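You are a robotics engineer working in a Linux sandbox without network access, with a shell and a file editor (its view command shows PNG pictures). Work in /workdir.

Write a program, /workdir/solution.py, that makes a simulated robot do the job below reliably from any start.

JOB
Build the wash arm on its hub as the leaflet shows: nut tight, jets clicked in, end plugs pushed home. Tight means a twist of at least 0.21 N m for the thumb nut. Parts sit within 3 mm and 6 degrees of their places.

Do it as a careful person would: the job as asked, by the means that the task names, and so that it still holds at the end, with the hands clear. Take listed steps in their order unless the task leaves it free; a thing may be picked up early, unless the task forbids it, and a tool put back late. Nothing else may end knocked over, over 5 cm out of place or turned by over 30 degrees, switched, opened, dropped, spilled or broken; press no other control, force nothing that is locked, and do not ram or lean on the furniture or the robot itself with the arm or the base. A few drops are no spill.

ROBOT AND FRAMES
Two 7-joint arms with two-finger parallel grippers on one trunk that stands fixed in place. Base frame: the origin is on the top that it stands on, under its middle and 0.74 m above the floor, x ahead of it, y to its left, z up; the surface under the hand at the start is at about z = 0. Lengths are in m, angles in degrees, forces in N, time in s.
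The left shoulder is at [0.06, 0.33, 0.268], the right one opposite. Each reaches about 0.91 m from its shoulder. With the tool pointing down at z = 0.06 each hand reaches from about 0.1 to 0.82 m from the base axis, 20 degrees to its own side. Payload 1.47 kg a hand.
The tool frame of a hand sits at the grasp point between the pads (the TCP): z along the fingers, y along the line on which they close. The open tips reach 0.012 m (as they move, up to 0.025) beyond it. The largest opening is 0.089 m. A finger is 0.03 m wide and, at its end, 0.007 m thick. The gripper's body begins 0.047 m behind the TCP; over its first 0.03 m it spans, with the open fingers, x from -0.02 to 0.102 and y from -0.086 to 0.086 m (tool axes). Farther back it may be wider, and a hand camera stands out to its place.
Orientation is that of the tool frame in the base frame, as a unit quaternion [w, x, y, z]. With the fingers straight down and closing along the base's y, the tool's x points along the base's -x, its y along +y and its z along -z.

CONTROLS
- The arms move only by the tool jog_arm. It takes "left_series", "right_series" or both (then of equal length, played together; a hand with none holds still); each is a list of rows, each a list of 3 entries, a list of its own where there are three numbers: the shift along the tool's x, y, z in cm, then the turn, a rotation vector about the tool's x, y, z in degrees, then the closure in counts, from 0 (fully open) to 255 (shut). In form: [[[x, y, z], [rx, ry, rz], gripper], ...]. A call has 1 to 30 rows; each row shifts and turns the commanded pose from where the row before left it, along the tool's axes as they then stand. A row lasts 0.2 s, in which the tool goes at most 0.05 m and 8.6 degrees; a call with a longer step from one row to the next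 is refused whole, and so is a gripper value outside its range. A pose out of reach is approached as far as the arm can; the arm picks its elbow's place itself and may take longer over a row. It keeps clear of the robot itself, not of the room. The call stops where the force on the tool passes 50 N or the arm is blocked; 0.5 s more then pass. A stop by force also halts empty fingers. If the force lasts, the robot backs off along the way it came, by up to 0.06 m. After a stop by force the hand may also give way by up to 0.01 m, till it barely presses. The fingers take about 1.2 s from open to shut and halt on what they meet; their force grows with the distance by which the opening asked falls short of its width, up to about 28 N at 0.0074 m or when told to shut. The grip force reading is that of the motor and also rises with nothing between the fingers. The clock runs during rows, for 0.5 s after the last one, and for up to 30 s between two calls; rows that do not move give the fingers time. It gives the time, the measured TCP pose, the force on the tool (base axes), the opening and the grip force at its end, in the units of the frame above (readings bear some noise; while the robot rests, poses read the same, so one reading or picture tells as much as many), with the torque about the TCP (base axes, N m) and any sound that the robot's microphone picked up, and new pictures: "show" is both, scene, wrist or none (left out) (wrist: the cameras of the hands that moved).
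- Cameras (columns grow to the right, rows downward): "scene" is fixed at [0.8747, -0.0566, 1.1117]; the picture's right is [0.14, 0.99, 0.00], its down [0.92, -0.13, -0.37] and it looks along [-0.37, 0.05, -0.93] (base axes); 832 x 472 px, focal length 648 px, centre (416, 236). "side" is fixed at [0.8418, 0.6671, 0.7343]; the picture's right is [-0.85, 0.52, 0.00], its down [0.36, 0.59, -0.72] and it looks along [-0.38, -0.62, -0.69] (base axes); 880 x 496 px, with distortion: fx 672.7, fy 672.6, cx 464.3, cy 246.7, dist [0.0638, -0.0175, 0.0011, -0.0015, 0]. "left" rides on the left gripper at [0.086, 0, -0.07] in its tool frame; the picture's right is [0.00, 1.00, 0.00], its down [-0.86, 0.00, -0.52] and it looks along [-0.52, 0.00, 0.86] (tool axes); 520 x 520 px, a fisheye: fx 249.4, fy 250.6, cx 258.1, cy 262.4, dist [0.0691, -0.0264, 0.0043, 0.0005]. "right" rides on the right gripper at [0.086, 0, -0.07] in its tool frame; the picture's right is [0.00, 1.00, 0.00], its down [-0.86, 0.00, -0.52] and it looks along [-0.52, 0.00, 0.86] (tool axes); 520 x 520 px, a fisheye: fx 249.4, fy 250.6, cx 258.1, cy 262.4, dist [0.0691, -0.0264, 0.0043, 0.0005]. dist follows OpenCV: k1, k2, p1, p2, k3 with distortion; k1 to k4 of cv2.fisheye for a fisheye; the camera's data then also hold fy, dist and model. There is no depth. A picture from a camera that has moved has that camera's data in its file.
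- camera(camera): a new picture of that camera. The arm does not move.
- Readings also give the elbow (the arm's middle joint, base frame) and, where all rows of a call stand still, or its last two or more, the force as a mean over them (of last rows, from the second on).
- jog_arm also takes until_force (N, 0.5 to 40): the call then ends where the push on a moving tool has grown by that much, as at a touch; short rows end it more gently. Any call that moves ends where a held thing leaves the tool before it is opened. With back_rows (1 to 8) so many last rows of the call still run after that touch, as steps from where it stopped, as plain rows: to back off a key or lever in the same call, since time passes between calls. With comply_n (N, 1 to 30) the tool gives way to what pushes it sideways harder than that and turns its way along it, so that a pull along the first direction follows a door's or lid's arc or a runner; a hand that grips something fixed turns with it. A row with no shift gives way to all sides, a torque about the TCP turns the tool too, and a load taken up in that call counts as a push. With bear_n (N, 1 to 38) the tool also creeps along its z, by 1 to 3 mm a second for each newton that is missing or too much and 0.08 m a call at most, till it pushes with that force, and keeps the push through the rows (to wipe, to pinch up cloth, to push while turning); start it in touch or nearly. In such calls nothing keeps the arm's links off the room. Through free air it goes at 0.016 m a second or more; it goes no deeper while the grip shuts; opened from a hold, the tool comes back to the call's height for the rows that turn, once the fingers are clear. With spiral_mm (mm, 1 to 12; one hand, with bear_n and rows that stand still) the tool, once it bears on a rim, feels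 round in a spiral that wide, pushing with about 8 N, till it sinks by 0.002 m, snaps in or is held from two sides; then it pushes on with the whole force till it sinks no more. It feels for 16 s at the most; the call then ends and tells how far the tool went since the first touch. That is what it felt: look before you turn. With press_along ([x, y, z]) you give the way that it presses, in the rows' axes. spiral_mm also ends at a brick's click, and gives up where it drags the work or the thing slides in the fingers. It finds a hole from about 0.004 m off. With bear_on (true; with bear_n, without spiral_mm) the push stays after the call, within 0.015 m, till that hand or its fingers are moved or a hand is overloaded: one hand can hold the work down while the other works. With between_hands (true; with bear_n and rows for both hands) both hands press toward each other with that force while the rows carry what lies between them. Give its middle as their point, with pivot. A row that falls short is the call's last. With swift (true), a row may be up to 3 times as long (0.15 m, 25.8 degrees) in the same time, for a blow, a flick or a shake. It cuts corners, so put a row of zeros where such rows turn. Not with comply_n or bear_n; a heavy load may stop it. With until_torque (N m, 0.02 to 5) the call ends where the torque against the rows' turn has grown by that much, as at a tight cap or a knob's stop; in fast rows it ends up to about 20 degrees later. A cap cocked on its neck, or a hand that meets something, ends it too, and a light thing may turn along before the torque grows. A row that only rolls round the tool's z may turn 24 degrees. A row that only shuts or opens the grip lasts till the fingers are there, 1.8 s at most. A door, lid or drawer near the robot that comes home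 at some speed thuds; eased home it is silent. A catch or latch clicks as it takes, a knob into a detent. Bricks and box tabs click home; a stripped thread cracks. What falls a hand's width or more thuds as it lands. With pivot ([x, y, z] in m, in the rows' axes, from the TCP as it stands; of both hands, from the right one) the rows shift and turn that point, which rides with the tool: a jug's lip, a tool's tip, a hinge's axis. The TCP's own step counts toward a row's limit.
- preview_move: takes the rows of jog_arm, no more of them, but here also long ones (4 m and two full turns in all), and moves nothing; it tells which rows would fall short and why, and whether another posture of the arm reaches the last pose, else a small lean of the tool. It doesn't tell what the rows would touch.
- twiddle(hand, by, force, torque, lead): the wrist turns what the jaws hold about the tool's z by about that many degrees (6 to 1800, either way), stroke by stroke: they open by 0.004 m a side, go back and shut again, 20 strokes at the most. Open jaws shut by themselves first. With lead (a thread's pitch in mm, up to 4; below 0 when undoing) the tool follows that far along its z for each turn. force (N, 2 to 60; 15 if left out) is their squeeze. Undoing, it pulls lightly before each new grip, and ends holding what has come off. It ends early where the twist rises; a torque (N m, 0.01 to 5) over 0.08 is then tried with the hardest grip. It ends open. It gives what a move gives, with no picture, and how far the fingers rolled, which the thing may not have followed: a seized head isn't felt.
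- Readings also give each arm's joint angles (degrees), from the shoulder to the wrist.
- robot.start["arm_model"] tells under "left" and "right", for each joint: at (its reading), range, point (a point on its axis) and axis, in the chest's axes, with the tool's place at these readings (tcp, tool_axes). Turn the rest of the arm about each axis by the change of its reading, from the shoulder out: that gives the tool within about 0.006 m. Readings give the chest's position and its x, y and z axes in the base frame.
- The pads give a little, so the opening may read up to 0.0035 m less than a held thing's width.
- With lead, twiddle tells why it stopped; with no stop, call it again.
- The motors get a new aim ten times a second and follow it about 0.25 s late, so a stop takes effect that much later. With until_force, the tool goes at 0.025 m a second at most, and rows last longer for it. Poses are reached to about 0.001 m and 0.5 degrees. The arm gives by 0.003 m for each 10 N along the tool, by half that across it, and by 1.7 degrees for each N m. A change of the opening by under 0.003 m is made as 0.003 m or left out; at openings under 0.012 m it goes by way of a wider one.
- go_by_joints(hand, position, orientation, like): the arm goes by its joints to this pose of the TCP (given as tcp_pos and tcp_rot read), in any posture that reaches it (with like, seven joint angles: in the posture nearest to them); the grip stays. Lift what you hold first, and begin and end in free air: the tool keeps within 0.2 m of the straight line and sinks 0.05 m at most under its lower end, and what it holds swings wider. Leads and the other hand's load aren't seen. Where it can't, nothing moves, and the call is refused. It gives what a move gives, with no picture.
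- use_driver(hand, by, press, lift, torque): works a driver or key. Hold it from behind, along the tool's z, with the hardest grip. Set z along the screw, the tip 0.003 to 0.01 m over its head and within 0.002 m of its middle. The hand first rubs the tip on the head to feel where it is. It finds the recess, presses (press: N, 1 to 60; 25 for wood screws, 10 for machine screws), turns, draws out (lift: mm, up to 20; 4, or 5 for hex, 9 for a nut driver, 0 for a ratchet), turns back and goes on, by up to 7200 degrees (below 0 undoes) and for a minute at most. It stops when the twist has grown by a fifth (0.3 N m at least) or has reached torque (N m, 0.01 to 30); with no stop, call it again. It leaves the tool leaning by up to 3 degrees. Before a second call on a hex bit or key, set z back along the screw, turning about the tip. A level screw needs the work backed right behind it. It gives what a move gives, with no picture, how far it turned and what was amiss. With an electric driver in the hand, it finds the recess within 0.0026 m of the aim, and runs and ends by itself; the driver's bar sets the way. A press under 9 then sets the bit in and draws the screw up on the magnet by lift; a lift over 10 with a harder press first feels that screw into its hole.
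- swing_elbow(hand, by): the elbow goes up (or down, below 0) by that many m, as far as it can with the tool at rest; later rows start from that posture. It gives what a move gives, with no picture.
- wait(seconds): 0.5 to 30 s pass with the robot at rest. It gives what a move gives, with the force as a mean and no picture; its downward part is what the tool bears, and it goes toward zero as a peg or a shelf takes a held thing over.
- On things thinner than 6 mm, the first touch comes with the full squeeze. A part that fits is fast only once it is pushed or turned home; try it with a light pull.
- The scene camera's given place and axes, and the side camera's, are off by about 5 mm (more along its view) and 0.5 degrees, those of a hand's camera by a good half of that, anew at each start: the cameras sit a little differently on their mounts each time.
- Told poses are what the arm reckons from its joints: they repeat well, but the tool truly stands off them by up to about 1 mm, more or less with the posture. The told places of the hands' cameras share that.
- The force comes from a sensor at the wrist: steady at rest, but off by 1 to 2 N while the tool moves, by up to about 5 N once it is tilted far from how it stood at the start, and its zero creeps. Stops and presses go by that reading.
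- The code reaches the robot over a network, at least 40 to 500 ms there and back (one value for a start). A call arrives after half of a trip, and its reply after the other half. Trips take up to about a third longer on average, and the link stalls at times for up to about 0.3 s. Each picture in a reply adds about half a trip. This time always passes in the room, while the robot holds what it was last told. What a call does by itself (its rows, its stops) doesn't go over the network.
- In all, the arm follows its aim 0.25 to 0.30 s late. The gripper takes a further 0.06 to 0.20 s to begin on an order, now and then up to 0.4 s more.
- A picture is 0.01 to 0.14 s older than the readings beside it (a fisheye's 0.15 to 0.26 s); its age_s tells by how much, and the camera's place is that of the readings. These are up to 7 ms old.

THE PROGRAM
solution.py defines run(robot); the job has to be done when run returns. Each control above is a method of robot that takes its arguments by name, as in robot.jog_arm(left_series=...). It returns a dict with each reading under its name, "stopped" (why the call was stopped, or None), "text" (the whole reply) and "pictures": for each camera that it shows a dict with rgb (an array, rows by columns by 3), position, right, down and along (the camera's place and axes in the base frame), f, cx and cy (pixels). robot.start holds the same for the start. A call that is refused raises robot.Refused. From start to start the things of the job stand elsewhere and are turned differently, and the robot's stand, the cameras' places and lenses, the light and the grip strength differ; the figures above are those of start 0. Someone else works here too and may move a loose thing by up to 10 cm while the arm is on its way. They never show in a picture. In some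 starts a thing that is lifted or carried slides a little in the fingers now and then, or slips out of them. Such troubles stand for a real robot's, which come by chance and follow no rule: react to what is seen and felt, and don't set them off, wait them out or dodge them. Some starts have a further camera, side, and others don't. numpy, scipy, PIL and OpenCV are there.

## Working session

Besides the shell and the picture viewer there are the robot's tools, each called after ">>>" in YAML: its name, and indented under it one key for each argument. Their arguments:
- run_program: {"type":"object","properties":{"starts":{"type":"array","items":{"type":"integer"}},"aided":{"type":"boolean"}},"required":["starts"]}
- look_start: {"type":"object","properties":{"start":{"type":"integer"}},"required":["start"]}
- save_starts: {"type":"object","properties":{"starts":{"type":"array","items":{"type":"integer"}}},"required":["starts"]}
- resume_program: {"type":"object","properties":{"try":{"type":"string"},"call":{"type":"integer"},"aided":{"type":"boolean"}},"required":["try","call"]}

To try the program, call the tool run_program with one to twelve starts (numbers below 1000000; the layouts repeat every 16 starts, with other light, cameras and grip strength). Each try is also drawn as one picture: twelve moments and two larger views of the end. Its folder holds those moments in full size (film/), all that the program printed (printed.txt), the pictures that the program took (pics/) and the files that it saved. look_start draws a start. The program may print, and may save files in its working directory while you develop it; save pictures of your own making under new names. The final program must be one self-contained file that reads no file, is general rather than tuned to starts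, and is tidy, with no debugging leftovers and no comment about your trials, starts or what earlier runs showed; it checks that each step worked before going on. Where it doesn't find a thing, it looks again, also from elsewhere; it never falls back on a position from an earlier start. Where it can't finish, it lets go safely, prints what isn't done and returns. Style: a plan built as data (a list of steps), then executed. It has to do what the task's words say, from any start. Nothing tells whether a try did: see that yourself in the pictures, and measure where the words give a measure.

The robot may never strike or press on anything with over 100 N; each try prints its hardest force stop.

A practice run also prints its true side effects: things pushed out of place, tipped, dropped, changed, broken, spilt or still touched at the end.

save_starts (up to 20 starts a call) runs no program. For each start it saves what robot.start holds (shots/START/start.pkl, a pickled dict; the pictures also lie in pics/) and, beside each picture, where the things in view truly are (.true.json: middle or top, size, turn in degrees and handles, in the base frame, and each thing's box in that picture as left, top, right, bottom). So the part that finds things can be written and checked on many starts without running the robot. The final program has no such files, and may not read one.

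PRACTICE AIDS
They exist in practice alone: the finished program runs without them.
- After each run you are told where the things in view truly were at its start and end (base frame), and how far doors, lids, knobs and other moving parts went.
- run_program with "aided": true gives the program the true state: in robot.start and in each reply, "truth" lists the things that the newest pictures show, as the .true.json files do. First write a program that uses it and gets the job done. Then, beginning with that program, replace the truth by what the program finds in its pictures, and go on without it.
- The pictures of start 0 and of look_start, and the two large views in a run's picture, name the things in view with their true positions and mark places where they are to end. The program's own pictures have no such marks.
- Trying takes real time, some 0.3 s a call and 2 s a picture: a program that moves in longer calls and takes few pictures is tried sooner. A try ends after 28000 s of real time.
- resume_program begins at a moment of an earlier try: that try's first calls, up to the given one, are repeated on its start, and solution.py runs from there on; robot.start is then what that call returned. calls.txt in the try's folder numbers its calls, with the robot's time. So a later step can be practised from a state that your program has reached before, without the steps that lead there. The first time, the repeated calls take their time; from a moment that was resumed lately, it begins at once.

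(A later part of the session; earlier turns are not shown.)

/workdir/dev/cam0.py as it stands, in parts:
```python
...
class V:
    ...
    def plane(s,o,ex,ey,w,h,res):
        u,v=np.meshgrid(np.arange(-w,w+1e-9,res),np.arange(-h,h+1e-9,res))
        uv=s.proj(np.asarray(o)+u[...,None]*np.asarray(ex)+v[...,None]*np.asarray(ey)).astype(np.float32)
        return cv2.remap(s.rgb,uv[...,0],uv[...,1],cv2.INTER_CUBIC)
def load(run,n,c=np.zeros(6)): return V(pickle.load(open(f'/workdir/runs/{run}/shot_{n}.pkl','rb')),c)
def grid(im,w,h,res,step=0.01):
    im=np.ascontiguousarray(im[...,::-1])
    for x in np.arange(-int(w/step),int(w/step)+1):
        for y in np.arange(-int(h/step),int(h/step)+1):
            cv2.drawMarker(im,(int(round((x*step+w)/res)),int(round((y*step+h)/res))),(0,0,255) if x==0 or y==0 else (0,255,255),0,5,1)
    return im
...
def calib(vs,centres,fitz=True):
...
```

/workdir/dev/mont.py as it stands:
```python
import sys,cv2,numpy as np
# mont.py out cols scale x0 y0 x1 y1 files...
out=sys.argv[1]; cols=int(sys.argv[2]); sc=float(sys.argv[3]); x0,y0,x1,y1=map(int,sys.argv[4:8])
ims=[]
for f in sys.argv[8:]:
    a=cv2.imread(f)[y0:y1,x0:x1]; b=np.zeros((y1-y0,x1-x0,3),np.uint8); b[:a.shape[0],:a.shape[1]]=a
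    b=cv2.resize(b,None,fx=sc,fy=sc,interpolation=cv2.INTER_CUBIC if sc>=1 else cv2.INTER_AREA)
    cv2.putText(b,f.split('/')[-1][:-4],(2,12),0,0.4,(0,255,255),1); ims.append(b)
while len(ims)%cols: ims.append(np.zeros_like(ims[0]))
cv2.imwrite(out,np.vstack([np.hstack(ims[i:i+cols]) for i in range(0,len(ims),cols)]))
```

>>> run_program:
  starts: [0,1,4,5,6,8,9,10,11,13,14,15]
  aided: true

```text
start 0: the program ran to its end; ended at 95 s after 61 calls; force stops 0; side effects: none; picture: runs/009_start0/film.png
truly, at the start (base frame, m): wash arm hub middle [0.425, -0.094, 0.047], turned 121.0 degrees; bearing ring middle [0.461, 0.228, 0.023], turned -36.0 degrees; wash arm middle [0.529, -0.385, 0.025], turned 52.0 degrees; end plug middle [0.4, 0.195, 0.029], turned -90.0 degrees; end plug middle [0.4, 0.265, 0.029], turned 90.0 degrees; brass spacer middle [0.586, 0.138, 0.014], turned -51.0 degrees; blue jet middle [0.565, 0.23, 0.021], turned 90.0 degrees; blue jet middle [0.434, 0.133, 0.008], turned -117.0 degrees; red jet middle [0.565, 0.18, 0.021], turned 90.0 degrees; blue jet middle [0.568, 0.329, 0.008], turned 121.0 degrees; blue jet middle [0.611, 0.298, 0.008], turned -80.0 degrees; red jet middle [0.515, 0.18, 0.021], turned 90.0 degrees; thumb nut middle [0.46, 0.285, 0.027], turned 90.0 degrees; wash arm leaflet middle [0.181, -0.032, 0.133], turned 96.0 degrees; green drying board middle [0.48, 0.23, 0.013], turned 90.0 degrees; glass holder middle [0.26, 0.497, 0.035], turned 90.0 degrees
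truly, at the end (base frame, m): wash arm hub middle [0.425, -0.094, 0.047], turned 121.0 degrees; bearing ring middle [0.461, 0.228, 0.023], turned -36.0 degrees; wash arm middle [0.529, -0.385, 0.025], turned 52.0 degrees; end plug middle [0.4, 0.195, 0.029], turned -90.0 degrees; end plug middle [0.4, 0.265, 0.029], turned 90.0 degrees; brass spacer middle [0.586, 0.138, 0.014], turned -51.0 degrees; blue jet middle [0.565, 0.23, 0.021], turned 90.0 degrees; blue jet middle [0.434, 0.133, 0.008], turned -117.0 degrees; red jet middle [0.565, 0.18, 0.021], turned 90.0 degrees; blue jet middle [0.568, 0.329, 0.008], turned 121.0 degrees; blue jet middle [0.611, 0.298, 0.008], turned -80.0 degrees; red jet middle [0.515, 0.18, 0.021], turned 90.0 degrees; thumb nut middle [0.46, 0.285, 0.027], turned 90.0 degrees; wash arm leaflet middle [0.181, -0.032, 0.133], turned 96.0 degrees; glass holder middle [0.26, 0.497, 0.035], turned 90.0 degrees; blue saucer middle [0.38, 0.5, 0.018], turned 90.0 degrees
real 1798716723.3638096 153.69347095489502

start 1: the program ran to its end; ended at 80 s after 61 calls; force stops 0; side effects: none; picture: runs/009_start1/film.png
truly, at the start (base frame, m): wash arm hub middle [0.515, -0.067, 0.047], turned 101.0 degrees; bearing ring middle [0.46, 0.175, 0.023], turned 90.0 degrees; wash arm middle [0.558, -0.404, 0.026], turned -87.0 degrees; end plug middle [0.4, 0.195, 0.029], turned -90.0 degrees; end plug middle [0.4, 0.265, 0.029], turned 90.0 degrees; brass spacer middle [0.488, 0.225, 0.022], turned 6.0 degrees; blue jet middle [0.565, 0.23, 0.021], turned 90.0 degrees; blue jet middle [0.611, 0.201, 0.008], turned 116.0 degrees; red jet middle [0.552, 0.132, 0.008], turned 59.0 degrees; blue jet middle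 [0.61, 0.296, 0.008], turned -128.0 degrees; blue jet middle [0.565, 0.28, 0.021], turned 90.0 degrees; red jet middle [0.515, 0.18, 0.021], turned 90.0 degrees; thumb nut middle [0.46, 0.285, 0.027], turned 90.0 degrees; wash arm leaflet middle [0.203, -0.02, 0.133], turned 95.0 degrees; green drying board middle [0.48, 0.23, 0.013], turned 90.0 degrees; blue saucer middle [0.38, 0.5, 0.018], turned 90.0 degrees
truly, at the end (base frame, m): wash arm hub middle [0.515, -0.067, 0.047], turned 101.0 degrees; bearing ring middle [0.46, 0.175, 0.023], turned 90.0 degrees; wash arm middle [0.558, -0.404, 0.026], turned -87.0 degrees; end plug middle [0.4, 0.195, 0.029], turned -90.0 degrees; end plug middle [0.4, 0.265, 0.029], turned 90.0 degrees; brass spacer middle [0.488, 0.225, 0.022], turned 6.0 degrees; blue jet middle [0.565, 0.23, 0.021], turned 90.0 degrees; blue jet middle [0.611, 0.201, 0.008], turned 116.0 degrees; red jet middle [0.552, 0.132, 0.008], turned 59.0 degrees; blue jet middle [0.61, 0.296, 0.008], turned -128.0 degrees; blue jet middle [0.565, 0.28, 0.021], turned 90.0 degrees; red jet middle [0.515, 0.18, 0.021], turned 90.0 degrees; thumb nut middle [0.46, 0.285, 0.027], turned 90.0 degrees; blue saucer middle [0.38, 0.5, 0.018], turned 90.0 degrees; glass holder middle [0.26, 0.497, 0.035], turned 90.0 degrees; wash arm leaflet middle [0.203, -0.02, 0.133], turned 95.0 degrees
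real 1798716766.9354112 132.45945024490356

start 4: the program ran to its end; ended at 68 s after 61 calls; force stops 0; side effects: none; picture: runs/009_start4/film.png
truly, at the start (base frame, m): wash arm hub middle [0.535, 0.021, 0.047], turned 169.0 degrees; bearing ring middle [0.46, 0.275, 0.023], turned 90.0 degrees; wash arm middle [0.498, -0.268, 0.026], turned 149.0 degrees; end plug middle [0.4, 0.295, 0.029], turned -90.0 degrees; end plug middle [0.4, 0.365, 0.029], turned 90.0 degrees; brass spacer middle [0.46, 0.33, 0.022], turned 90.0 degrees; blue jet middle [0.565, 0.33, 0.021], turned 90.0 degrees; blue jet middle [0.515, 0.33, 0.021], turned 90.0 degrees; red jet middle [0.565, 0.28, 0.021], turned 90.0 degrees; blue jet middle [0.515, 0.38, 0.021], turned 90.0 degrees; blue jet middle [0.526, 0.424, 0.008], turned -179.0 degrees; red jet middle [0.535, 0.227, 0.008], turned 50.0 degrees; thumb nut middle [0.46, 0.385, 0.027], turned 90.0 degrees; green drying board middle [0.48, 0.33, 0.013], turned 90.0 degrees; wash arm leaflet middle [0.183, -0.044, 0.133], turned 90.0 degrees; glass holder middle [0.26, 0.597, 0.035], turned 90.0 degrees
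truly, at the end (base frame, m): wash arm hub middle [0.535, 0.021, 0.047], turned 169.0 degrees; bearing ring middle [0.46, 0.275, 0.023], turned 90.0 degrees; wash arm middle [0.499, -0.267, 0.026], turned 149.0 degrees; end plug middle [0.4, 0.295, 0.029], turned -90.0 degrees; end plug middle [0.4, 0.365, 0.029], turned 90.0 degrees; brass spacer middle [0.46, 0.33, 0.022], turned 90.0 degrees; blue jet middle [0.565, 0.33, 0.021], turned 90.0 degrees; blue jet middle [0.515, 0.33, 0.021], turned 90.0 degrees; red jet middle [0.565, 0.28, 0.021], turned 90.0 degrees; blue jet middle [0.515, 0.38, 0.021], turned 90.0 degrees; blue jet middle [0.526, 0.424, 0.008], turned -179.0 degrees; red jet middle [0.535, 0.227, 0.008], turned 50.0 degrees; thumb nut middle [0.46, 0.385, 0.027], turned 90.0 degrees; green drying board middle [0.48, 0.33, 0.013], turned 90.0 degrees; wash arm leaflet middle [0.212, -0.035, 0.133], turned 94.0 degrees; yellow drying board middle [0.481, -0.253, 0.008], turned 98.0 degrees
real 1798716693.9844587 119.0189528465271

start 5: the program ran to its end; ended at 92 s after 61 calls; force stops 0; side effects: none; picture: runs/009_start5/film.png
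truly, at the start (base frame, m): wash arm hub middle [0.451, -0.071, 0.047], turned 14.0 degrees; bearing ring middle [0.46, 0.175, 0.023], turned 90.0 degrees; wash arm middle [0.595, -0.41, 0.026], turned -137.0 degrees; end plug middle [0.407, 0.147, 0.029], turned 6.0 degrees; end plug middle [0.401, 0.284, 0.028], turned 69.0 degrees; brass spacer middle [0.46, 0.23, 0.022], turned 90.0 degrees; blue jet middle [0.565, 0.28, 0.021], turned 131.0 degrees; blue jet middle [0.54, 0.127, 0.008], turned 59.0 degrees; red jet middle [0.671, 0.143, 0.008], turned 5.0 degrees; blue jet middle [0.515, 0.28, 0.021], turned 90.0 degrees; blue jet middle [0.613, 0.281, 0.008], turned 144.0 degrees; red jet middle [0.606, 0.194, 0.008], turned 71.0 degrees; thumb nut middle [0.46, 0.285, 0.027], turned 90.0 degrees; blue saucer middle [0.38, 0.5, 0.018], turned 90.0 degrees; glass holder middle [0.26, 0.497, 0.035], turned 90.0 degrees; white serving board middle [0.285, 0.5, 0.005], turned 90.0 degrees
truly, at the end (base frame, m): wash arm hub middle [0.451, -0.071, 0.047], turned 14.0 degrees; bearing ring middle [0.46, 0.175, 0.023], turned 90.0 degrees; wash arm middle [0.595, -0.41, 0.026], turned -137.0 degrees; end plug middle [0.407, 0.147, 0.029], turned 6.0 degrees; end plug middle [0.401, 0.284, 0.028], turned 69.0 degrees; brass spacer middle [0.46, 0.23, 0.022], turned 90.0 degrees; blue jet middle [0.565, 0.28, 0.021], turned 131.0 degrees; blue jet middle [0.54, 0.127, 0.008], turned 59.0 degrees; red jet middle [0.671, 0.143, 0.008], turned 5.0 degrees; blue jet middle [0.515, 0.28, 0.021], turned 90.0 degrees; blue jet middle [0.664, 0.216, 0.008], turned -131.0 degrees; red jet middle [0.606, 0.194, 0.008], turned 71.0 degrees; thumb nut middle [0.46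, 0.285, 0.027], turned 90.0 degrees; wash arm leaflet middle [0.176, -0.036, 0.133], turned 69.0 degrees; blue saucer middle [0.38, 0.5, 0.018], turned 90.0 degrees; glass holder middle [0.26, 0.497, 0.035], turned 90.0 degrees
real 1798716723.5937653 149.03893995285034

start 6: the program ran to its end; ended at 87 s after 61 calls; force stops 0; side effects: none; picture: runs/009_start6/film.png
truly, at the start (base frame, m): wash arm hub middle [0.454, -0.007, 0.047], turned 95.0 degrees; bearing ring middle [0.444, 0.258, 0.023], turned 100.0 degrees; wash arm middle [0.457, -0.294, 0.026], turned -116.0 degrees; end plug middle [0.386, 0.238, 0.029], turned -59.0 degrees; end plug middle [0.355, 0.385, 0.029], turned -25.0 degrees; brass spacer middle [0.374, 0.311, 0.022], turned -143.0 degrees; blue jet middle [0.538, 0.331, 0.021], turned 100.0 degrees; blue jet middle [0.489, 0.322, 0.021], turned 100.0 degrees; red jet middle [0.547, 0.281, 0.021], turned 100.0 degrees; blue jet middle [0.48, 0.371, 0.021], turned 100.0 degrees; blue jet middle [0.53, 0.38, 0.021], turned 100.0 degrees; red jet middle [0.498, 0.273, 0.021], turned 100.0 degrees; thumb nut middle [0.529, 0.428, 0.012], turned -8.0 degrees; green drying board middle [0.455, 0.316, 0.013], turned 100.0 degrees; yellow drying board middle [0.481, -0.263, 0.008], turned 75.0 degrees; blue saucer middle [0.38, 0.6, 0.018], turned 90.0 degrees
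truly, at the end (base frame, m): wash arm hub middle [0.454, -0.007, 0.047], turned 95.0 degrees; bearing ring middle [0.444, 0.258, 0.023], turned 100.0 degrees; wash arm middle [0.457, -0.294, 0.026], turned -116.0 degrees; end plug middle [0.386, 0.238, 0.029], turned -59.0 degrees; end plug middle [0.355, 0.385, 0.029], turned -25.0 degrees; brass spacer middle [0.374, 0.311, 0.022], turned -143.0 degrees; blue jet middle [0.538, 0.331, 0.021], turned 100.0 degrees; blue jet middle [0.489, 0.322, 0.021], turned 100.0 degrees; red jet middle [0.547, 0.281, 0.021], turned 100.0 degrees; blue jet middle [0.48, 0.371, 0.021], turned 100.0 degrees; blue jet middle [0.53, 0.38, 0.021], turned 100.0 degrees; red jet middle [0.498, 0.273, 0.021], turned 100.0 degrees; thumb nut middle [0.529, 0.428, 0.012], turned -8.0 degrees; wash arm leaflet middle [0.165, 0.018, 0.133], turned 90.0 degrees; green drying board middle [0.455, 0.316, 0.013], turned 100.0 degrees; yellow drying board middle [0.481, -0.263, 0.008], turned 75.0 degrees
real 1798716760.352183 139.1537959575653

start 8: the program ran to its end; ended at 104 s after 61 calls; force stops 0; side effects: none; picture: runs/009_start8/film.png
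truly, at the start (base frame, m): wash arm hub middle [0.493, -0.096, 0.047], turned 93.0 degrees; bearing ring middle [0.46, 0.175, 0.023], turned 90.0 degrees; wash arm middle [0.536, -0.409, 0.026], turned -72.0 degrees; end plug middle [0.4, 0.195, 0.029], turned -90.0 degrees; end plug middle [0.4, 0.265, 0.029], turned 90.0 degrees; brass spacer middle [0.441, 0.285, 0.022], turned 98.0 degrees; blue jet middle [0.509, 0.33, 0.008], turned 94.0 degrees; blue jet middle [0.548, 0.128, 0.008], turned 173.0 degrees; red jet middle [0.404, 0.089, 0.008], turned 102.0 degrees; blue jet middle [0.546, 0.325, 0.008], turned -176.0 degrees; blue jet middle [0.606, 0.272, 0.008], turned -105.0 degrees; red jet middle [0.607, 0.16, 0.008], turned 30.0 degrees; thumb nut middle [0.351, 0.315, 0.012], turned 42.0 degrees; wash arm leaflet middle [0.2, 0.011, 0.133], turned 99.0 degrees; green drying board middle [0.48, 0.23, 0.013], turned 90.0 degrees; glass holder middle [0.26, 0.497, 0.035], turned 90.0 degrees
truly, at the end (base frame, m): wash arm hub middle [0.493, -0.096, 0.047], turned 93.0 degrees; bearing ring middle [0.46, 0.175, 0.023], turned 90.0 degrees; wash arm middle [0.536, -0.409, 0.026], turned -72.0 degrees; end plug middle [0.4, 0.195, 0.029], turned -90.0 degrees; end plug middle [0.4, 0.265, 0.029], turned 90.0 degrees; brass spacer middle [0.441, 0.285, 0.022], turned 98.0 degrees; blue jet middle [0.509, 0.33, 0.008], turned 94.0 degrees; blue jet middle [0.548, 0.128, 0.008], turned 173.0 degrees; red jet middle [0.404, 0.089, 0.008], turned 102.0 degrees; blue jet middle [0.546, 0.325, 0.008], turned -176.0 degrees; blue jet middle [0.606, 0.272, 0.008], turned -105.0 degrees; red jet middle [0.607, 0.16, 0.008], turned 30.0 degrees; thumb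 nut middle [0.351, 0.315, 0.012], turned 42.0 degrees; glass holder middle [0.26, 0.497, 0.035], turned 90.0 degrees; blue saucer middle [0.38, 0.5, 0.018], turned 90.0 degrees; wash arm leaflet middle [0.2, 0.011, 0.133], turned 99.0 degrees
real 1798716756.0257723 154.5192186832428

start 9: the program ran to its end; ended at 106 s after 61 calls; force stops 0; side effects: none; picture: runs/009_start9/film.png
truly, at the start (base frame, m): wash arm hub middle [0.496, -0.073, 0.047], turned -5.0 degrees; bearing ring middle [0.46, 0.175, 0.023], turned 90.0 degrees; wash arm middle [0.438, -0.368, 0.026], turned -33.0 degrees; end plug middle [0.4, 0.195, 0.029], turned -90.0 degrees; end plug middle [0.4, 0.265, 0.029], turned 90.0 degrees; brass spacer middle [0.46, 0.23, 0.022], turned 90.0 degrees; blue jet middle [0.565, 0.23, 0.021], turned 90.0 degrees; blue jet middle [0.445, 0.328, 0.008], turned 0.0 degrees; red jet middle [0.565, 0.18, 0.021], turned 90.0 degrees; blue jet middle [0.515, 0.28, 0.021], turned 90.0 degrees; blue jet middle [0.36, 0.32, 0.008], turned 102.0 degrees; red jet middle [0.515, 0.18, 0.021], turned 90.0 degrees; thumb nut middle [0.491, 0.333, 0.015], turned -162.0 degrees; green drying board middle [0.48, 0.23, 0.013], turned 90.0 degrees; blue saucer middle [0.38, 0.5, 0.018], turned 90.0 degrees; wash arm leaflet middle [0.175, -0.002, 0.133], turned 93.0 degrees
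truly, at the end (base frame, m): wash arm hub middle [0.496, -0.073, 0.047], turned -5.0 degrees; bearing ring middle [0.46, 0.175, 0.023], turned 90.0 degrees; wash arm middle [0.438, -0.368, 0.026], turned -33.0 degrees; end plug middle [0.4, 0.195, 0.029], turned -90.0 degrees; end plug middle [0.4, 0.265, 0.029], turned 90.0 degrees; brass spacer middle [0.46, 0.23, 0.022], turned 90.0 degrees; blue jet middle [0.565, 0.23, 0.021], turned 90.0 degrees; blue jet middle [0.445, 0.328, 0.008], turned 0.0 degrees; red jet middle [0.565, 0.18, 0.021], turned 90.0 degrees; blue jet middle [0.515, 0.28, 0.021], turned 90.0 degrees; blue jet middle [0.36, 0.32, 0.008], turned 102.0 degrees; red jet middle [0.515, 0.18, 0.021], turned 90.0 degrees; thumb nut middle [0.491, 0.333, 0.015], turned -162.0 degrees; blue saucer middle [0.38, 0.5, 0.018], turned 90.0 degrees; glass holder middle [0.26, 0.497, 0.035], turned 90.0 degrees; white serving board middle [0.285, 0.5, 0.005], turned 90.0 degrees
real 1798716735.9588752 159.1884560585022

start 10: the program ran to its end; ended at 51 s after 51 calls; force stops 0; side effects: none; picture: runs/009_start10/film.png
truly, at the start (base frame, m): wash arm hub middle [0.484, -0.496, 0.047], turned 92.0 degrees; bearing ring middle [0.41, -0.223, 0.023], turned 167.0 degrees; wash arm middle [0.398, -0.766, 0.025], turned 43.0 degrees; end plug middle [0.344, -0.242, 0.029], turned -18.0 degrees; end plug middle [0.35, -0.185, 0.029], turned 90.0 degrees; brass spacer middle [0.473, -0.127, 0.014], turned 54.0 degrees; blue jet middle [0.558, -0.214, 0.008], turned 160.0 degrees; blue jet middle [0.408, -0.314, 0.008], turned 1.0 degrees; red jet middle [0.515, -0.27, 0.021], turned 90.0 degrees; blue jet middle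 [0.465, -0.17, 0.021], turned 90.0 degrees; blue jet middle [0.302, -0.122, 0.008], turned -146.0 degrees; red jet middle [0.465, -0.27, 0.021], turned 90.0 degrees; thumb nut middle [0.41, -0.165, 0.027], turned 90.0 degrees; blue saucer middle [0.33, 0.05, 0.018], turned 90.0 degrees; green drying board middle [0.43, -0.22, 0.013], turned 90.0 degrees; glass holder middle [0.21, 0.047, 0.035], turned 90.0 degrees
truly, at the end (base frame, m): wash arm hub middle [0.484, -0.496, 0.047], turned 92.0 degrees; bearing ring middle [0.41, -0.223, 0.023], turned 167.0 degrees; wash arm middle [0.398, -0.766, 0.025], turned 43.0 degrees; end plug middle [0.344, -0.242, 0.029], turned -18.0 degrees; end plug middle [0.35, -0.185, 0.029], turned 90.0 degrees; brass spacer middle [0.473, -0.127, 0.014], turned 54.0 degrees; blue jet middle [0.558, -0.214, 0.008], turned 160.0 degrees; blue jet middle [0.408, -0.314, 0.008], turned 1.0 degrees; red jet middle [0.515, -0.27, 0.021], turned 90.0 degrees; blue jet middle [0.465, -0.17, 0.021], turned 90.0 degrees; blue jet middle [0.302, -0.122, 0.008], turned -146.0 degrees; red jet middle [0.465, -0.27, 0.021], turned 90.0 degrees; thumb nut middle [0.41, -0.165, 0.027], turned 90.0 degrees; green drying board middle [0.43, -0.22, 0.013], turned 90.0 degrees; red napkin middle [0.482, 0.227, 0.028], its own corners [[0.503, 0.197, 0.001], [0.484, 0.351, 0.001], [0.386, 0.163, 0.027], [0.468, 0.078, 0.009]], 21% lying open; blue saucer middle [0.33, 0.05, 0.018], turned 90.0 degrees
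real 1798716723.0139568 96.28364062309265

start 11: the program ran to its end; ended at 52 s after 51 calls; force stops 0; side effects: none; picture: runs/009_start11/film.png
truly, at the start (base frame, m): wash arm hub middle [0.433, -0.567, 0.047], turned 88.0 degrees; bearing ring middle [0.4, -0.285, 0.023], turned 105.0 degrees; wash arm middle [0.455, -0.861, 0.026], turned 96.0 degrees; end plug middle [0.353, -0.345, 0.02], turned -52.0 degrees; end plug middle [0.302, -0.227, 0.029], turned -126.0 degrees; brass spacer middle [0.386, -0.232, 0.022], turned 105.0 degrees; blue jet middle [0.56, -0.247, 0.008], turned 98.0 degrees; blue jet middle [0.44, -0.218, 0.021], turned 105.0 degrees; red jet middle [0.56, -0.287, 0.008], turned 79.0 degrees; blue jet middle [0.427, -0.17, 0.021], turned 105.0 degrees; blue jet middle [0.452, -0.114, 0.008], turned 90.0 degrees; red jet middle [0.452, -0.267, 0.021], turned 105.0 degrees; thumb nut middle [0.373, -0.179, 0.027], turned 105.0 degrees; blue saucer middle [0.33, 0.05, 0.018], turned 90.0 degrees; green drying board middle [0.406, -0.227, 0.013], turned 105.0 degrees; red napkin middle [0.482, 0.227, 0.028], its own corners [[0.503, 0.197, 0.001], [0.484, 0.351, 0.001], [0.386, 0.163, 0.027], [0.468, 0.078, 0.009]], 21% lying open
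truly, at the end (base frame, m): wash arm hub middle [0.433, -0.567, 0.047], turned 88.0 degrees; bearing ring middle [0.4, -0.285, 0.023], turned 105.0 degrees; wash arm middle [0.455, -0.861, 0.026], turned 96.0 degrees; end plug middle [0.353, -0.345, 0.02], turned -52.0 degrees; end plug middle [0.302, -0.227, 0.029], turned -126.0 degrees; brass spacer middle [0.386, -0.232, 0.022], turned 105.0 degrees; blue jet middle [0.56, -0.247, 0.008], turned 98.0 degrees; blue jet middle [0.44, -0.218, 0.021], turned 105.0 degrees; red jet middle [0.56, -0.287, 0.008], turned 79.0 degrees; blue jet middle [0.427, -0.17, 0.021], turned 105.0 degrees; blue jet middle [0.452, -0.114, 0.008], turned 90.0 degrees; red jet middle [0.452, -0.267, 0.021], turned 105.0 degrees; thumb nut middle [0.373, -0.179, 0.027], turned 105.0 degrees; green drying board middle [0.406, -0.227, 0.013], turned 105.0 degrees; red napkin middle [0.482, 0.227, 0.028], its own corners [[0.503, 0.197, 0.001], [0.484, 0.351, 0.001], [0.386, 0.163, 0.027], [0.468, 0.078, 0.009]], 21% lying open; blue saucer middle [0.33, 0.05, 0.018], turned 90.0 degrees
real 1798716751.395191 98.14637637138367

start 13: the program ran to its end; ended at 70 s after 51 calls; force stops 0; side effects: none; picture: runs/009_start13/film.png
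truly, at the start (base frame, m): wash arm hub middle [0.418, -0.581, 0.047], turned -123.0 degrees; bearing ring middle [0.525, -0.227, 0.023], turned 176.0 degrees; wash arm middle [0.418, -0.865, 0.025], turned 36.0 degrees; end plug middle [0.35, -0.255, 0.029], turned -90.0 degrees; end plug middle [0.35, -0.185, 0.029], turned 90.0 degrees; brass spacer middle [0.41, -0.22, 0.022], turned 90.0 degrees; blue jet middle [0.506, -0.316, 0.008], turned -148.0 degrees; blue jet middle [0.368, -0.319, 0.008], turned 158.0 degrees; red jet middle [0.515, -0.27, 0.021], turned 90.0 degrees; blue jet middle [0.465, -0.17, 0.021], turned 90.0 degrees; blue jet middle [0.515, -0.17, 0.021], turned 90.0 degrees; red jet middle [0.465, -0.27, 0.021], turned 90.0 degrees; thumb nut middle [0.41, -0.165, 0.027], turned 90.0 degrees; blue saucer middle [0.33, 0.05, 0.018], turned 90.0 degrees; glass holder middle [0.21, 0.047, 0.035], turned 90.0 degrees; white serving board middle [0.235, 0.05, 0.005], turned 90.0 degrees
truly, at the end (base frame, m): wash arm hub middle [0.418, -0.581, 0.047], turned -123.0 degrees; bearing ring middle [0.525, -0.227, 0.023], turned 176.0 degrees; wash arm middle [0.418, -0.865, 0.025], turned 36.0 degrees; end plug middle [0.35, -0.255, 0.029], turned -90.0 degrees; end plug middle [0.35, -0.185, 0.029], turned 90.0 degrees; brass spacer middle [0.41, -0.22, 0.022], turned 90.0 degrees; blue jet middle [0.506, -0.316, 0.008], turned -148.0 degrees; blue jet middle [0.368, -0.319, 0.008], turned 158.0 degrees; red jet middle [0.515, -0.27, 0.021], turned 90.0 degrees; blue jet middle [0.465, -0.17, 0.021], turned 90.0 degrees; blue jet middle [0.515, -0.17, 0.021], turned 90.0 degrees; red jet middle [0.465, -0.27, 0.021], turned 90.0 degrees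; thumb nut middle [0.41, -0.165, 0.027], turned 90.0 degrees; green drying board middle [0.43, -0.22, 0.013], turned 90.0 degrees; red napkin middle [0.482, 0.227, 0.028], its own corners [[0.503, 0.197, 0.001], [0.484, 0.351, 0.001], [0.386, 0.163, 0.027], [0.468, 0.078, 0.009]], 21% lying open; blue saucer middle [0.33, 0.05, 0.018], turned 90.0 degrees
real 1798716693.349889 109.02773118019104

start 14: the program ran to its end; ended at 99 s after 61 calls; force stops 0; side effects: none; picture: runs/009_start14/film.png
truly, at the start (base frame, m): wash arm hub middle [0.425, -0.048, 0.047], turned 21.0 degrees; bearing ring middle [0.46, 0.175, 0.023], turned 90.0 degrees; wash arm middle [0.505, -0.376, 0.026], turned 161.0 degrees; end plug middle [0.4, 0.195, 0.029], turned -90.0 degrees; end plug middle [0.4, 0.265, 0.029], turned 90.0 degrees; brass spacer middle [0.494, 0.273, 0.022], turned -157.0 degrees; blue jet middle [0.565, 0.23, 0.021], turned 90.0 degrees; blue jet middle [0.515, 0.23, 0.021], turned 90.0 degrees; red jet middle [0.507, 0.127, 0.008], turned 159.0 degrees; blue jet middle [0.503, 0.333, 0.008], turned -125.0 degrees; blue jet middle [0.565, 0.28, 0.021], turned 90.0 degrees; red jet middle [0.515, 0.18, 0.021], turned 90.0 degrees; thumb nut middle [0.441, 0.334, 0.015], turned -179.0 degrees; wash arm leaflet middle [0.159, -0.009, 0.133], turned 91.0 degrees; green drying board middle [0.48, 0.23, 0.013], turned 90.0 degrees; blue saucer middle [0.38, 0.5, 0.018], turned 90.0 degrees
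truly, at the end (base frame, m): wash arm hub middle [0.425, -0.048, 0.047], turned 21.0 degrees; bearing ring middle [0.46, 0.175, 0.023], turned 90.0 degrees; wash arm middle [0.505, -0.376, 0.026], turned 161.0 degrees; end plug middle [0.4, 0.195, 0.029], turned -90.0 degrees; end plug middle [0.4, 0.265, 0.029], turned 90.0 degrees; brass spacer middle [0.494, 0.273, 0.022], turned -157.0 degrees; blue jet middle [0.565, 0.23, 0.021], turned 90.0 degrees; blue jet middle [0.515, 0.23, 0.021], turned 90.0 degrees; red jet middle [0.507, 0.127, 0.008], turned 159.0 degrees; blue jet middle [0.503, 0.333, 0.008], turned -125.0 degrees; blue jet middle [0.565, 0.28, 0.021], turned 90.0 degrees; red jet middle [0.515, 0.18, 0.021], turned 90.0 degrees; thumb nut middle [0.441, 0.334, 0.015], turned -179.0 degrees; wash arm leaflet middle [0.167, 0.004, 0.133], turned 92.0 degrees; blue saucer middle [0.38, 0.5, 0.018], turned 90.0 degrees; glass holder middle [0.26, 0.497, 0.035], turned 90.0 degrees
real 1798716693.3869994 149.0954248905182

start 15: the program ran to its end; ended at 67 s after 51 calls; force stops 0; side effects: none; picture: runs/009_start15/film.png
truly, at the start (base frame, m): wash arm hub middle [0.403, -0.489, 0.047], turned -143.0 degrees; bearing ring middle [0.562, -0.277, 0.013], turned 89.0 degrees; wash arm middle [0.481, -0.78, 0.025], turned -132.0 degrees; end plug middle [0.359, -0.291, 0.029], turned 85.0 degrees; end plug middle [0.344, -0.173, 0.029], turned 178.0 degrees; brass spacer middle [0.54, -0.23, 0.022], turned 89.0 degrees; blue jet middle [0.3, -0.225, 0.008], turned -19.0 degrees; blue jet middle [0.393, -0.118, 0.008], turned 0.0 degrees; red jet middle [0.515, -0.27, 0.021], turned 90.0 degrees; blue jet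 middle [0.465, -0.17, 0.021], turned 90.0 degrees; blue jet middle [0.515, -0.17, 0.021], turned 90.0 degrees; red jet middle [0.509, -0.322, 0.008], turned 26.0 degrees; thumb nut middle [0.328, -0.122, 0.013], turned -176.0 degrees; blue saucer middle [0.33, 0.05, 0.018], turned 90.0 degrees; wash arm leaflet middle [0.154, -0.641, 0.133], turned 87.0 degrees; green drying board middle [0.43, -0.22, 0.013], turned 90.0 degrees
truly, at the end (base frame, m): wash arm hub middle [0.401, -0.545, 0.047], turned -143.0 degrees; bearing ring middle [0.562, -0.277, 0.013], turned 89.0 degrees; wash arm middle [0.481, -0.78, 0.025], turned -132.0 degrees; end plug middle [0.359, -0.291, 0.029], turned 85.0 degrees; end plug middle [0.344, -0.173, 0.029], turned 178.0 degrees; brass spacer middle [0.54, -0.23, 0.022], turned 89.0 degrees; blue jet middle [0.3, -0.225, 0.008], turned -19.0 degrees; blue jet middle [0.393, -0.118, 0.008], turned 0.0 degrees; red jet middle [0.515, -0.27, 0.021], turned 90.0 degrees; blue jet middle [0.465, -0.17, 0.021], turned 90.0 degrees; blue jet middle [0.515, -0.17, 0.021], turned 90.0 degrees; red jet middle [0.509, -0.322, 0.008], turned 26.0 degrees; thumb nut middle [0.328, -0.122, 0.013], turned -176.0 degrees; green drying board middle [0.43, -0.22, 0.013], turned 90.0 degrees; red napkin middle [0.482, 0.227, 0.028], its own corners [[0.503, 0.197, 0.001], [0.484, 0.351, 0.001], [0.386, 0.163, 0.027], [0.468, 0.078, 0.009]], 21% lying open; blue saucer middle [0.33, 0.05, 0.018], turned 90.0 degrees
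real 1798716693.5305321 108.35249400138855
```

```bash
cd /workdir
python3 - <<'E'
import pickle
for s in (4,14):
  d=pickle.load(open(f'/workdir/shots/{s}/start.pkl','rb')); print(d['right_elbow'],d['right_joint angles'])
  for n in 'arm0 arm2 sv0 r11 hubl0 hubl3 scene hubr0 hubr3'.split():
    r=pickle.load(open(f'/workdir/runs/009_start{s}/shot_{n}.pkl','rb'))['read']
    h='right' if n[:3]=='arm' or n[:4]=='hubr' else 'left'
    print(s,n,h,r[h+'_elbow'],r[h+'_joint angles'])
E
ls runs/009_start4/film; python3 dev/mont.py tmp/a.png 3 0.6 0 0 832 472 $(ls runs/009_start4/film/*.png | head -6)
```

```text
[0.1478, -0.263, 0.5442] [32.8, 11.8, 9.8, 84.2, -2.0, 84.1, -137.3]
4 arm0 right [0.13, -0.3049, 0.5561] [32.6, 4.5, -18.3, 131.1, 1.9, 45.0, -174.7]
4 arm2 right [0.1661, -0.395, 0.5391] [-53.5, 18.2, 61.9, 132.8, -24.8, 41.1, -161.7]
4 sv0 left [0.131, 0.2329, 0.5408] [-100.7, -19.5, 101.9, 116.8, 21.9, 60.8, 170.8]
4 r11 left [0.0738, 0.176, 0.522] [-75.5, -29.4, 92.5, 143.4, 44.5, 44.5, 162.6]
4 hubl0 left [0.1631, 0.121, 0.4529] [-105.6, -45.2, 124.9, 88.4, 39.3, 67.5, 141.3]
4 hubl3 left [0.15, 0.0549, 0.34] [-97.8, -77.4, 80.9, 87.8, 79.5, 98.7, 175.7]
4 scene left [0.0689, 0.0689, 0.4111] [-83.9, -68.5, 44.0, 133.0, 41.7, 104.1, 127.6]
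4 hubr0 right [0.1868, -0.1349, 0.4529] [-113.9, -43.9, 135.0, 82.9, 32.1, 66.8, -163.3]
4 hubr3 right [0.1071, -0.104, 0.4569] [-89.6, -46.0, 113.2, 95.8, 45.1, 69.4, 42.3]
[0.0561, -0.332, 0.5659] [37.8, -11.0, 1.4, 113.0, 0.3, 78.1, -140.8]
14 arm0 right [0.1391, -0.318, 0.5549] [23.9, 5.7, -23.5, 130.0, 2.9, 44.9, -175.7]
14 arm2 right [0.1508, -0.4169, 0.538] [-64.9, 18.3, 59.3, 132.0, -24.2, 40.8, -162.2]
14 sv0 left [0.2042, 0.417, 0.5141] [130.8, -31.0, -101.6, 110.7, -33.3, 66.5, -137.9]
14 r11 left [0.197, 0.4061, 0.521] [131.9, -27.9, -104.0, 136.4, -41.0, 43.9, -121.9]
14 hubl0 left [0.299, 0.312, 0.4451] [172.4, -49.7, -108.7, 98.5, -50.1, 70.4, -152.9]
14 hubl3 left [0.209, 0.32, 0.5259] [164.5, -24.9, -111.2, 118.7, -28.4, 55.5, 48.4]
14 scene left [0.0881, 0.6128, 0.3559] [88.3, -80.0, -43.3, 131.9, -48.1, 114.6, -125.7]
14 hubr0 right [0.127, -0.233, 0.5418] [-108.5, -14.4, 141.9, 119.7, 11.2, 49.4, -153.1]
14 hubr3 right [0.0949, -0.2711, 0.5579] [-80.9, -4.8, 122.8, 129.3, 5.4, 48.4, 68.4]
00_0s.png
01_6s.png
02_12s.png
03_23s.png
04_28s.png
05_33s.png
06_39s.png
07_44s.png
08_48s.png
09_62s.png
10_68s.png
11_68s.png
```

View /workdir/tmp/a.png

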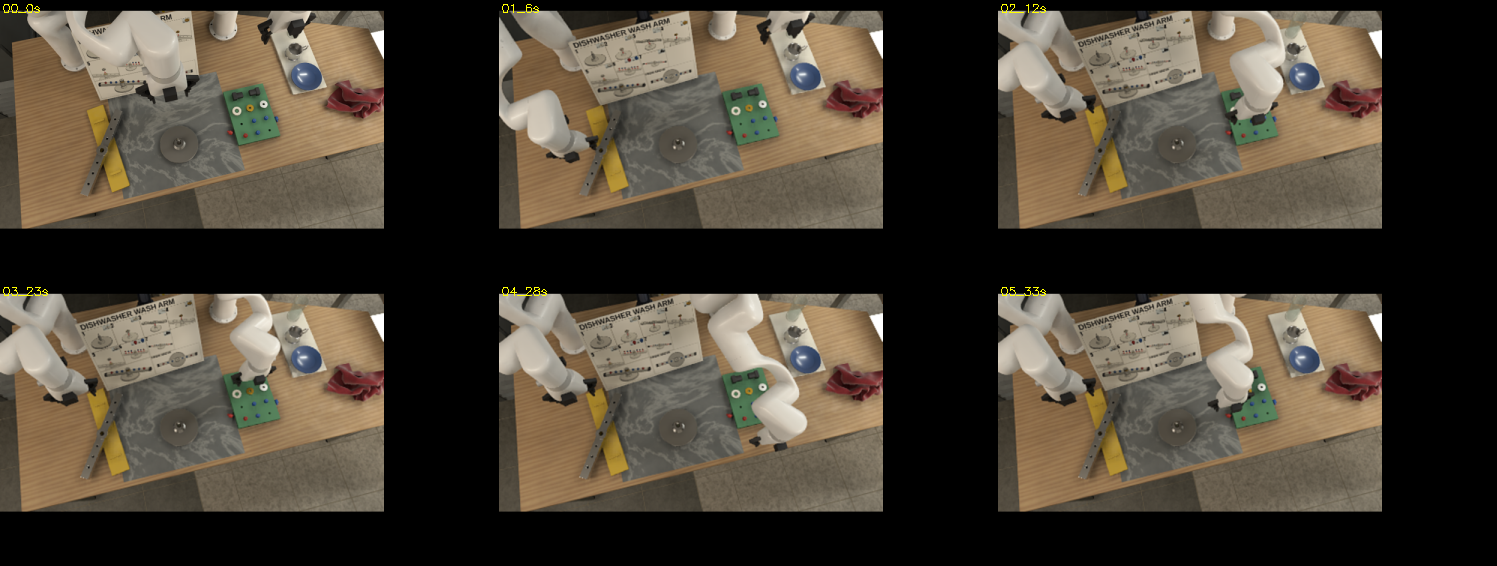

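```bash
cd /workdir && python3 - <<'E'
import pickle
for s in (4,14):
  for n in 'sv0 hubl0 hubl1 hubl2 hubl3 scene hubr0'.split():
    d=pickle.load(open(f'/workdir/runs/009_start{s}/shot_{n}.pkl','rb'));r=d['read']
    print(s,n,r['left_elbow'],r['left_joint angles'],[(t['centre'],t['yaw']) for t in d['truth'] if 'leaf' in t['name']])
E
python3 dev/mont.py tmp/a.png 3 0.8 0 0 640 390 $(ls runs/009_start4/film/*.png | sed -n '8,10p')
```

```text
4 sv0 [0.131, 0.2329, 0.5408] [-100.7, -19.5, 101.9, 116.8, 21.9, 60.8, 170.8] [([0.203, -0.032, 0.133], 96.0)]
4 hubl0 [0.1631, 0.121, 0.4529] [-105.6, -45.2, 124.9, 88.4, 39.3, 67.5, 141.3] [([0.203, -0.032, 0.133], 96.0)]
4 hubl1 [0.1488, 0.0571, 0.3462] [-97.6, -75.5, 84.2, 87.7, 76.2, 95.7, 176.0] [([0.205, -0.032, 0.133], 95.0)]
4 hubl2 [0.1479, 0.0551, 0.3421] [-97.4, -76.8, 82.1, 88.0, 78.1, 97.4, 175.6] [([0.212, -0.032, 0.133], 94.0)]
4 hubl3 [0.15, 0.0549, 0.34] [-97.8, -77.4, 80.9, 87.8, 79.5, 98.7, 175.7] [([0.214, -0.031, 0.133], 94.0)]
4 scene [0.0689, 0.0689, 0.4111] [-83.9, -68.5, 44.0, 133.0, 41.7, 104.1, 127.6] [([0.212, -0.035, 0.133], 94.0)]
4 hubr0 [0.0689, 0.069, 0.41] [-83.9, -68.5, 44.1, 133.0, 41.7, 104.1, 127.7] [([0.212, -0.035, 0.133], 94.0)]
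14 sv0 [0.2042, 0.417, 0.5141] [130.8, -31.0, -101.6, 110.7, -33.3, 66.5, -137.9] []
14 hubl0 [0.299, 0.312, 0.4451] [172.4, -49.7, -108.7, 98.5, -50.1, 70.4, -152.9] [([0.167, 0.004, 0.133], 92.0)]
14 hubl1 [0.2529, 0.3241, 0.494] [167.3, -35.6, -113.4, 103.7, -36.2, 65.5, -93.8] [([0.167, 0.004, 0.133], 92.0)]
14 hubl2 [0.218, 0.3271, 0.52] [163.5, -26.4, -115.8, 118.0, -29.6, 53.6, -26.4] [([0.167, 0.004, 0.133], 92.0)]
14 hubl3 [0.209, 0.32, 0.5259] [164.5, -24.9, -111.2, 118.7, -28.4, 55.5, 48.4] [([0.167, 0.004, 0.133], 92.0)]
14 scene [0.0881, 0.6128, 0.3559] [88.3, -80.0, -43.3, 131.9, -48.1, 114.6, -125.7] []
14 hubr0 [0.088, 0.613, 0.3569] [88.4, -79.9, -43.3, 131.8, -48.1, 114.7, -125.7] [([0.167, 0.004, 0.133], 92.0)]
```

View /workdir/tmp/a.png

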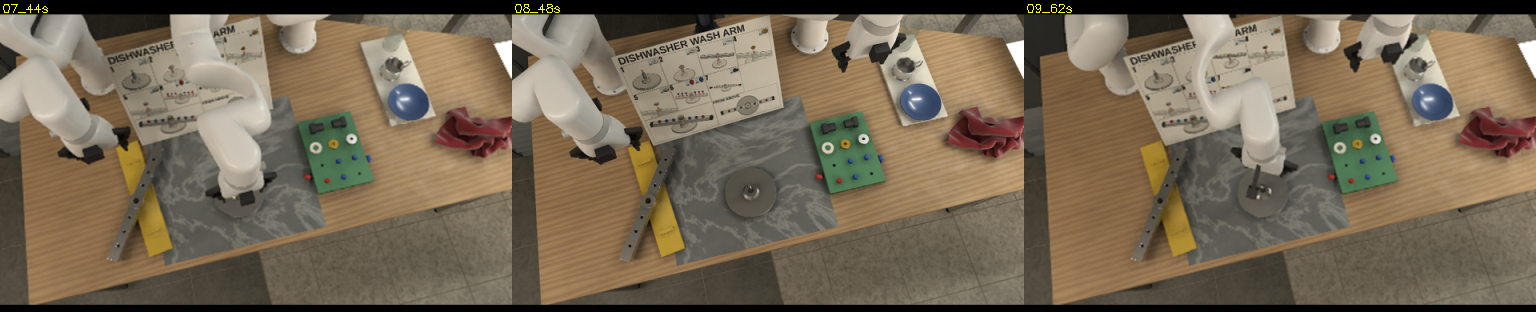

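```bash
cd /workdir
cat > tmp/c5.py <<'E'
exec(open('/workdir/dev/cam0.py').read())
import glob,os,json
out={}
for s in range(16):
    run=os.path.basename(glob.glob(f'/workdir/runs/00[89]_start{s}')[0])
    for h in 'lr':
        fs=[f.split('shot_')[1][:-4] for f in sorted(glob.glob(f'/workdir/runs/{run}/shot_*.pkl'))]
        vs=[load(run,n) for n in fs if n.startswith('hub'+h)]
        if not vs: continue
        hub=[t for t in vs[0].d['truth'] if 'hub' in t['name']][0]['centre']
        my=-0.55 if hub[1]<-0.3 else 0.02 if s in(4,6,7) else -0.08
        C=[np.array([x,y,0]) for x in np.arange(0.31,0.60,0.02) for y in np.arange(my-0.17,my+0.17,0.02) if np.hypot(x-hub[0],y-hub[1])>0.095]
        print(s,h,end=' '); out[s,h]=calib(vs,C,False)
pickle.dump(out,open('/workdir/tmp/texcal.pkl','wb'))
acc=[]
for (s,h),c in out.items():
    run=os.path.basename(glob.glob(f'/workdir/runs/00[89]_start{s}')[0])
    for i in range(4):
        v=load(run,f'hub{h}{i}',c); M=np.array([[0,-.8562,-.5167],[1,0,0],[0,-.5167,.8562]]); R=v.R0@M.T; p=v.p0-R@[.086,0,-.07]
        acc.append(v.plane(p+R@[0.015,0,-0.025],R[:,1],-R[:,2],.08,.045,.0001).astype(float))
A=grid((255*(np.mean(acc,0)/255)**0.7).astype(np.uint8),.08,.045,.0001,0.005)
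rows=[]
for s in range(16):
    run=os.path.basename(glob.glob(f'/workdir/runs/00[89]_start{s}')[0])
    best=None
    for f in glob.glob(f'/workdir/runs/{run}/shot_hub*0.pkl'):
        d=pickle.load(open(f,'rb')); t=[t for t in d['truth'] if 'leaf' in t['name']]
        if t: best=V(d),t[0]
    if not best: rows.append(np.zeros((81,400,3),np.uint8)); continue
    v,t=best; a=np.radians(t['yaw']); ex=np.array([np.cos(a),np.sin(a),0]); f=np.cross(ex,[0,0,1]); dn=f*0.5-[0,0,.866]
    print(s,t['centre'],t['yaw'],end='; ')
    rows.append(v.plane(np.array([*t['centre'][:2],0])+f*0.096-dn*0.045,ex,dn,.22,.044,.0011)[:81,:400,::-1])
B=np.vstack([np.hstack(rows[i:i+4]) for i in range(0,16,4)])
cv2.imwrite('/workdir/tmp/a.png',np.vstack([A[:,:1600],B]))
E
python3 tmp/c5.py
```

```text
bash:  2377 Killed                     python3 tmp/c5.py
```

View /workdir/tmp/a.png

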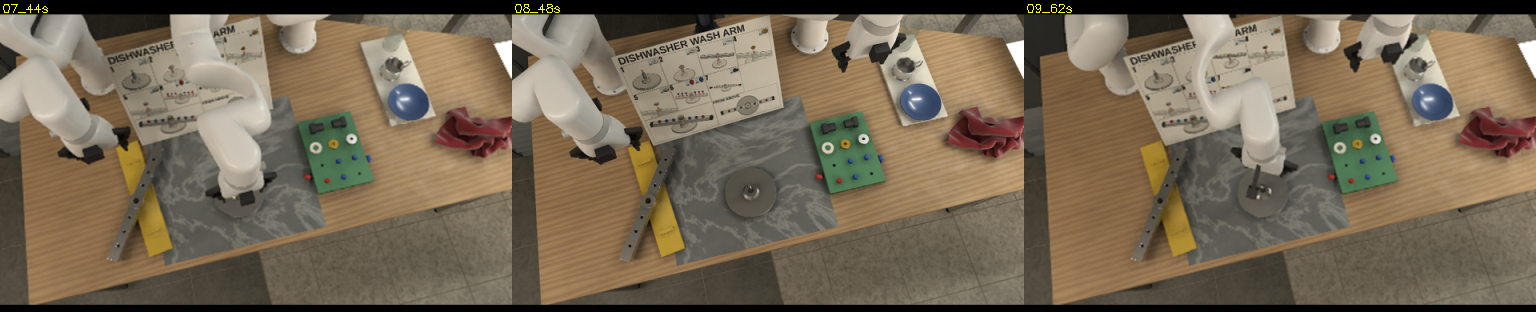

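```bash
cd /workdir && sed -i 's/^acc=\[\]/acc=0; na=0/; s/acc.append(\(.*\))$/acc=acc+\1; na+=1/; s/np.mean(acc,0)/acc\/na/' tmp/c5.py && python3 tmp/c5.py | cut -c1-80
```

```text
0 l 56 t [ 2.56  1.73 -1.16] r [-0.01 -0.08 -0.  ] z -0.0 res 0.1234946877801124
0 r 78 t [ 1.46 -0.57 -1.36] r [-0.1  -0.12 -0.1 ] z 0.0 res 0.0892550941728465
1 l 71 t [-1.13 -1.45 -0.27] r [-0.05 -0.07  0.25] z -0.0 res 0.1624400955033203
1 r 72 t [ 0.86  1.88 -3.19] r [ 0.21 -0.   -0.06] z 0.0 res 0.3058396729326285
2 l 61 t [-0.17 -0.47  6.8 ] r [ 0.15 -0.29 -0.06] z -0.0 res 0.1693282304355836
2 r 38 t [1.5  3.09 0.66] r [-0.   -0.06 -0.03] z 0.0 res 0.07359010697019497
3 r 155 t [-0.84  5.61 -0.18] r [-0.12  0.12  0.07] z -0.0 res 0.280947712179624
4 l 97 t [-2.23  0.79  7.15] r [-0.07  0.13  0.95] z 0.0 res 0.2210600766126836
4 r 28 t [-0.83 -0.56 -7.33] r [0.19 0.13 0.06] z -0.0 res 0.08346280583404475
5 l 134 t [ 0.79 -1.33 -2.27] r [-0.05  0.07 -0.02] z -0.0 res 0.096767253592755
5 r 89 t [ 3.68 -1.27  3.19] r [-0.17  0.16  0.01] z 0.0 res 0.10994993179400114
6 l 77 t [-1.59  0.85  4.94] r [-0.53  0.39 -0.05] z 0.0 res 0.20427924449748988
6 r 90 t [ 2.07 -3.02 -0.36] r [-0.07 -0.11  0.03] z 0.0 res 0.1011366457893126
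7 l 77 t [-0.15 -1.23 -0.75] r [-0.06  0.08  0.03] z 0.0 res 0.149998847005145
7 r 67 t [-0.79  4.08 -1.01] r [ 0.17 -0.12  0.  ] z -0.0 res 0.1375817227858844
8 l 98 t [ 1.74 -2.47 -5.24] r [-0.26 -0.18 -0.47] z -0.0 res 0.1102235140530982
8 r 84 t [-0.15 -2.02  1.13] r [-0.1  -0.08 -0.03] z 0.0 res 0.11769782933285235
9 l 99 t [0.01 1.29 0.77] r [-0.39  0.14 -0.04] z 0.0 res 0.09516162445902256
9 r 51 t [-0.53 -1.96  2.19] r [-0.01 -0.08 -0.02] z 0.0 res 0.1115284849865783
10 r 95 t [3.61 1.75 2.72] r [0.08 0.22 0.18] z 0.0 res 0.1680693695010338
11 r 129 t [-0.65  0.43  0.27] r [-0.24 -0.16  0.72] z -0.0 res 0.33648542478359
12 l 105 t [ 0.52 -5.31  0.76] r [-0.04 -0.01 -0.07] z 0.0 res 0.406696806440898
12 r 89 t [ 0.36  0.77 -9.46] r [-0.33  0.59 -0.29] z -0.0 res 0.152308132522205
13 r 118 t [-0.12  4.13  4.42] r [ 0.06  0.22 -0.17] z 0.0 res 0.299948222135970
14 l 99 t [ 1.1   2.   -1.85] r [ 0.16 -0.03  0.09] z -0.0 res 0.108033183329137
14 r 37 t [0.28 1.36 2.37] r [0.09 0.13 0.04] z 0.0 res 0.12135287125319971
15 r 94 t [ 2.69 -0.5   9.66] r [-0.27  0.04 -0.08] z 0.0 res 0.1421442237398151
0 [0.181, -0.032, 0.133] 96.0; 1 [0.203, -0.02, 0.133] 95.0; 2 [0.184, -0.017, 0
```

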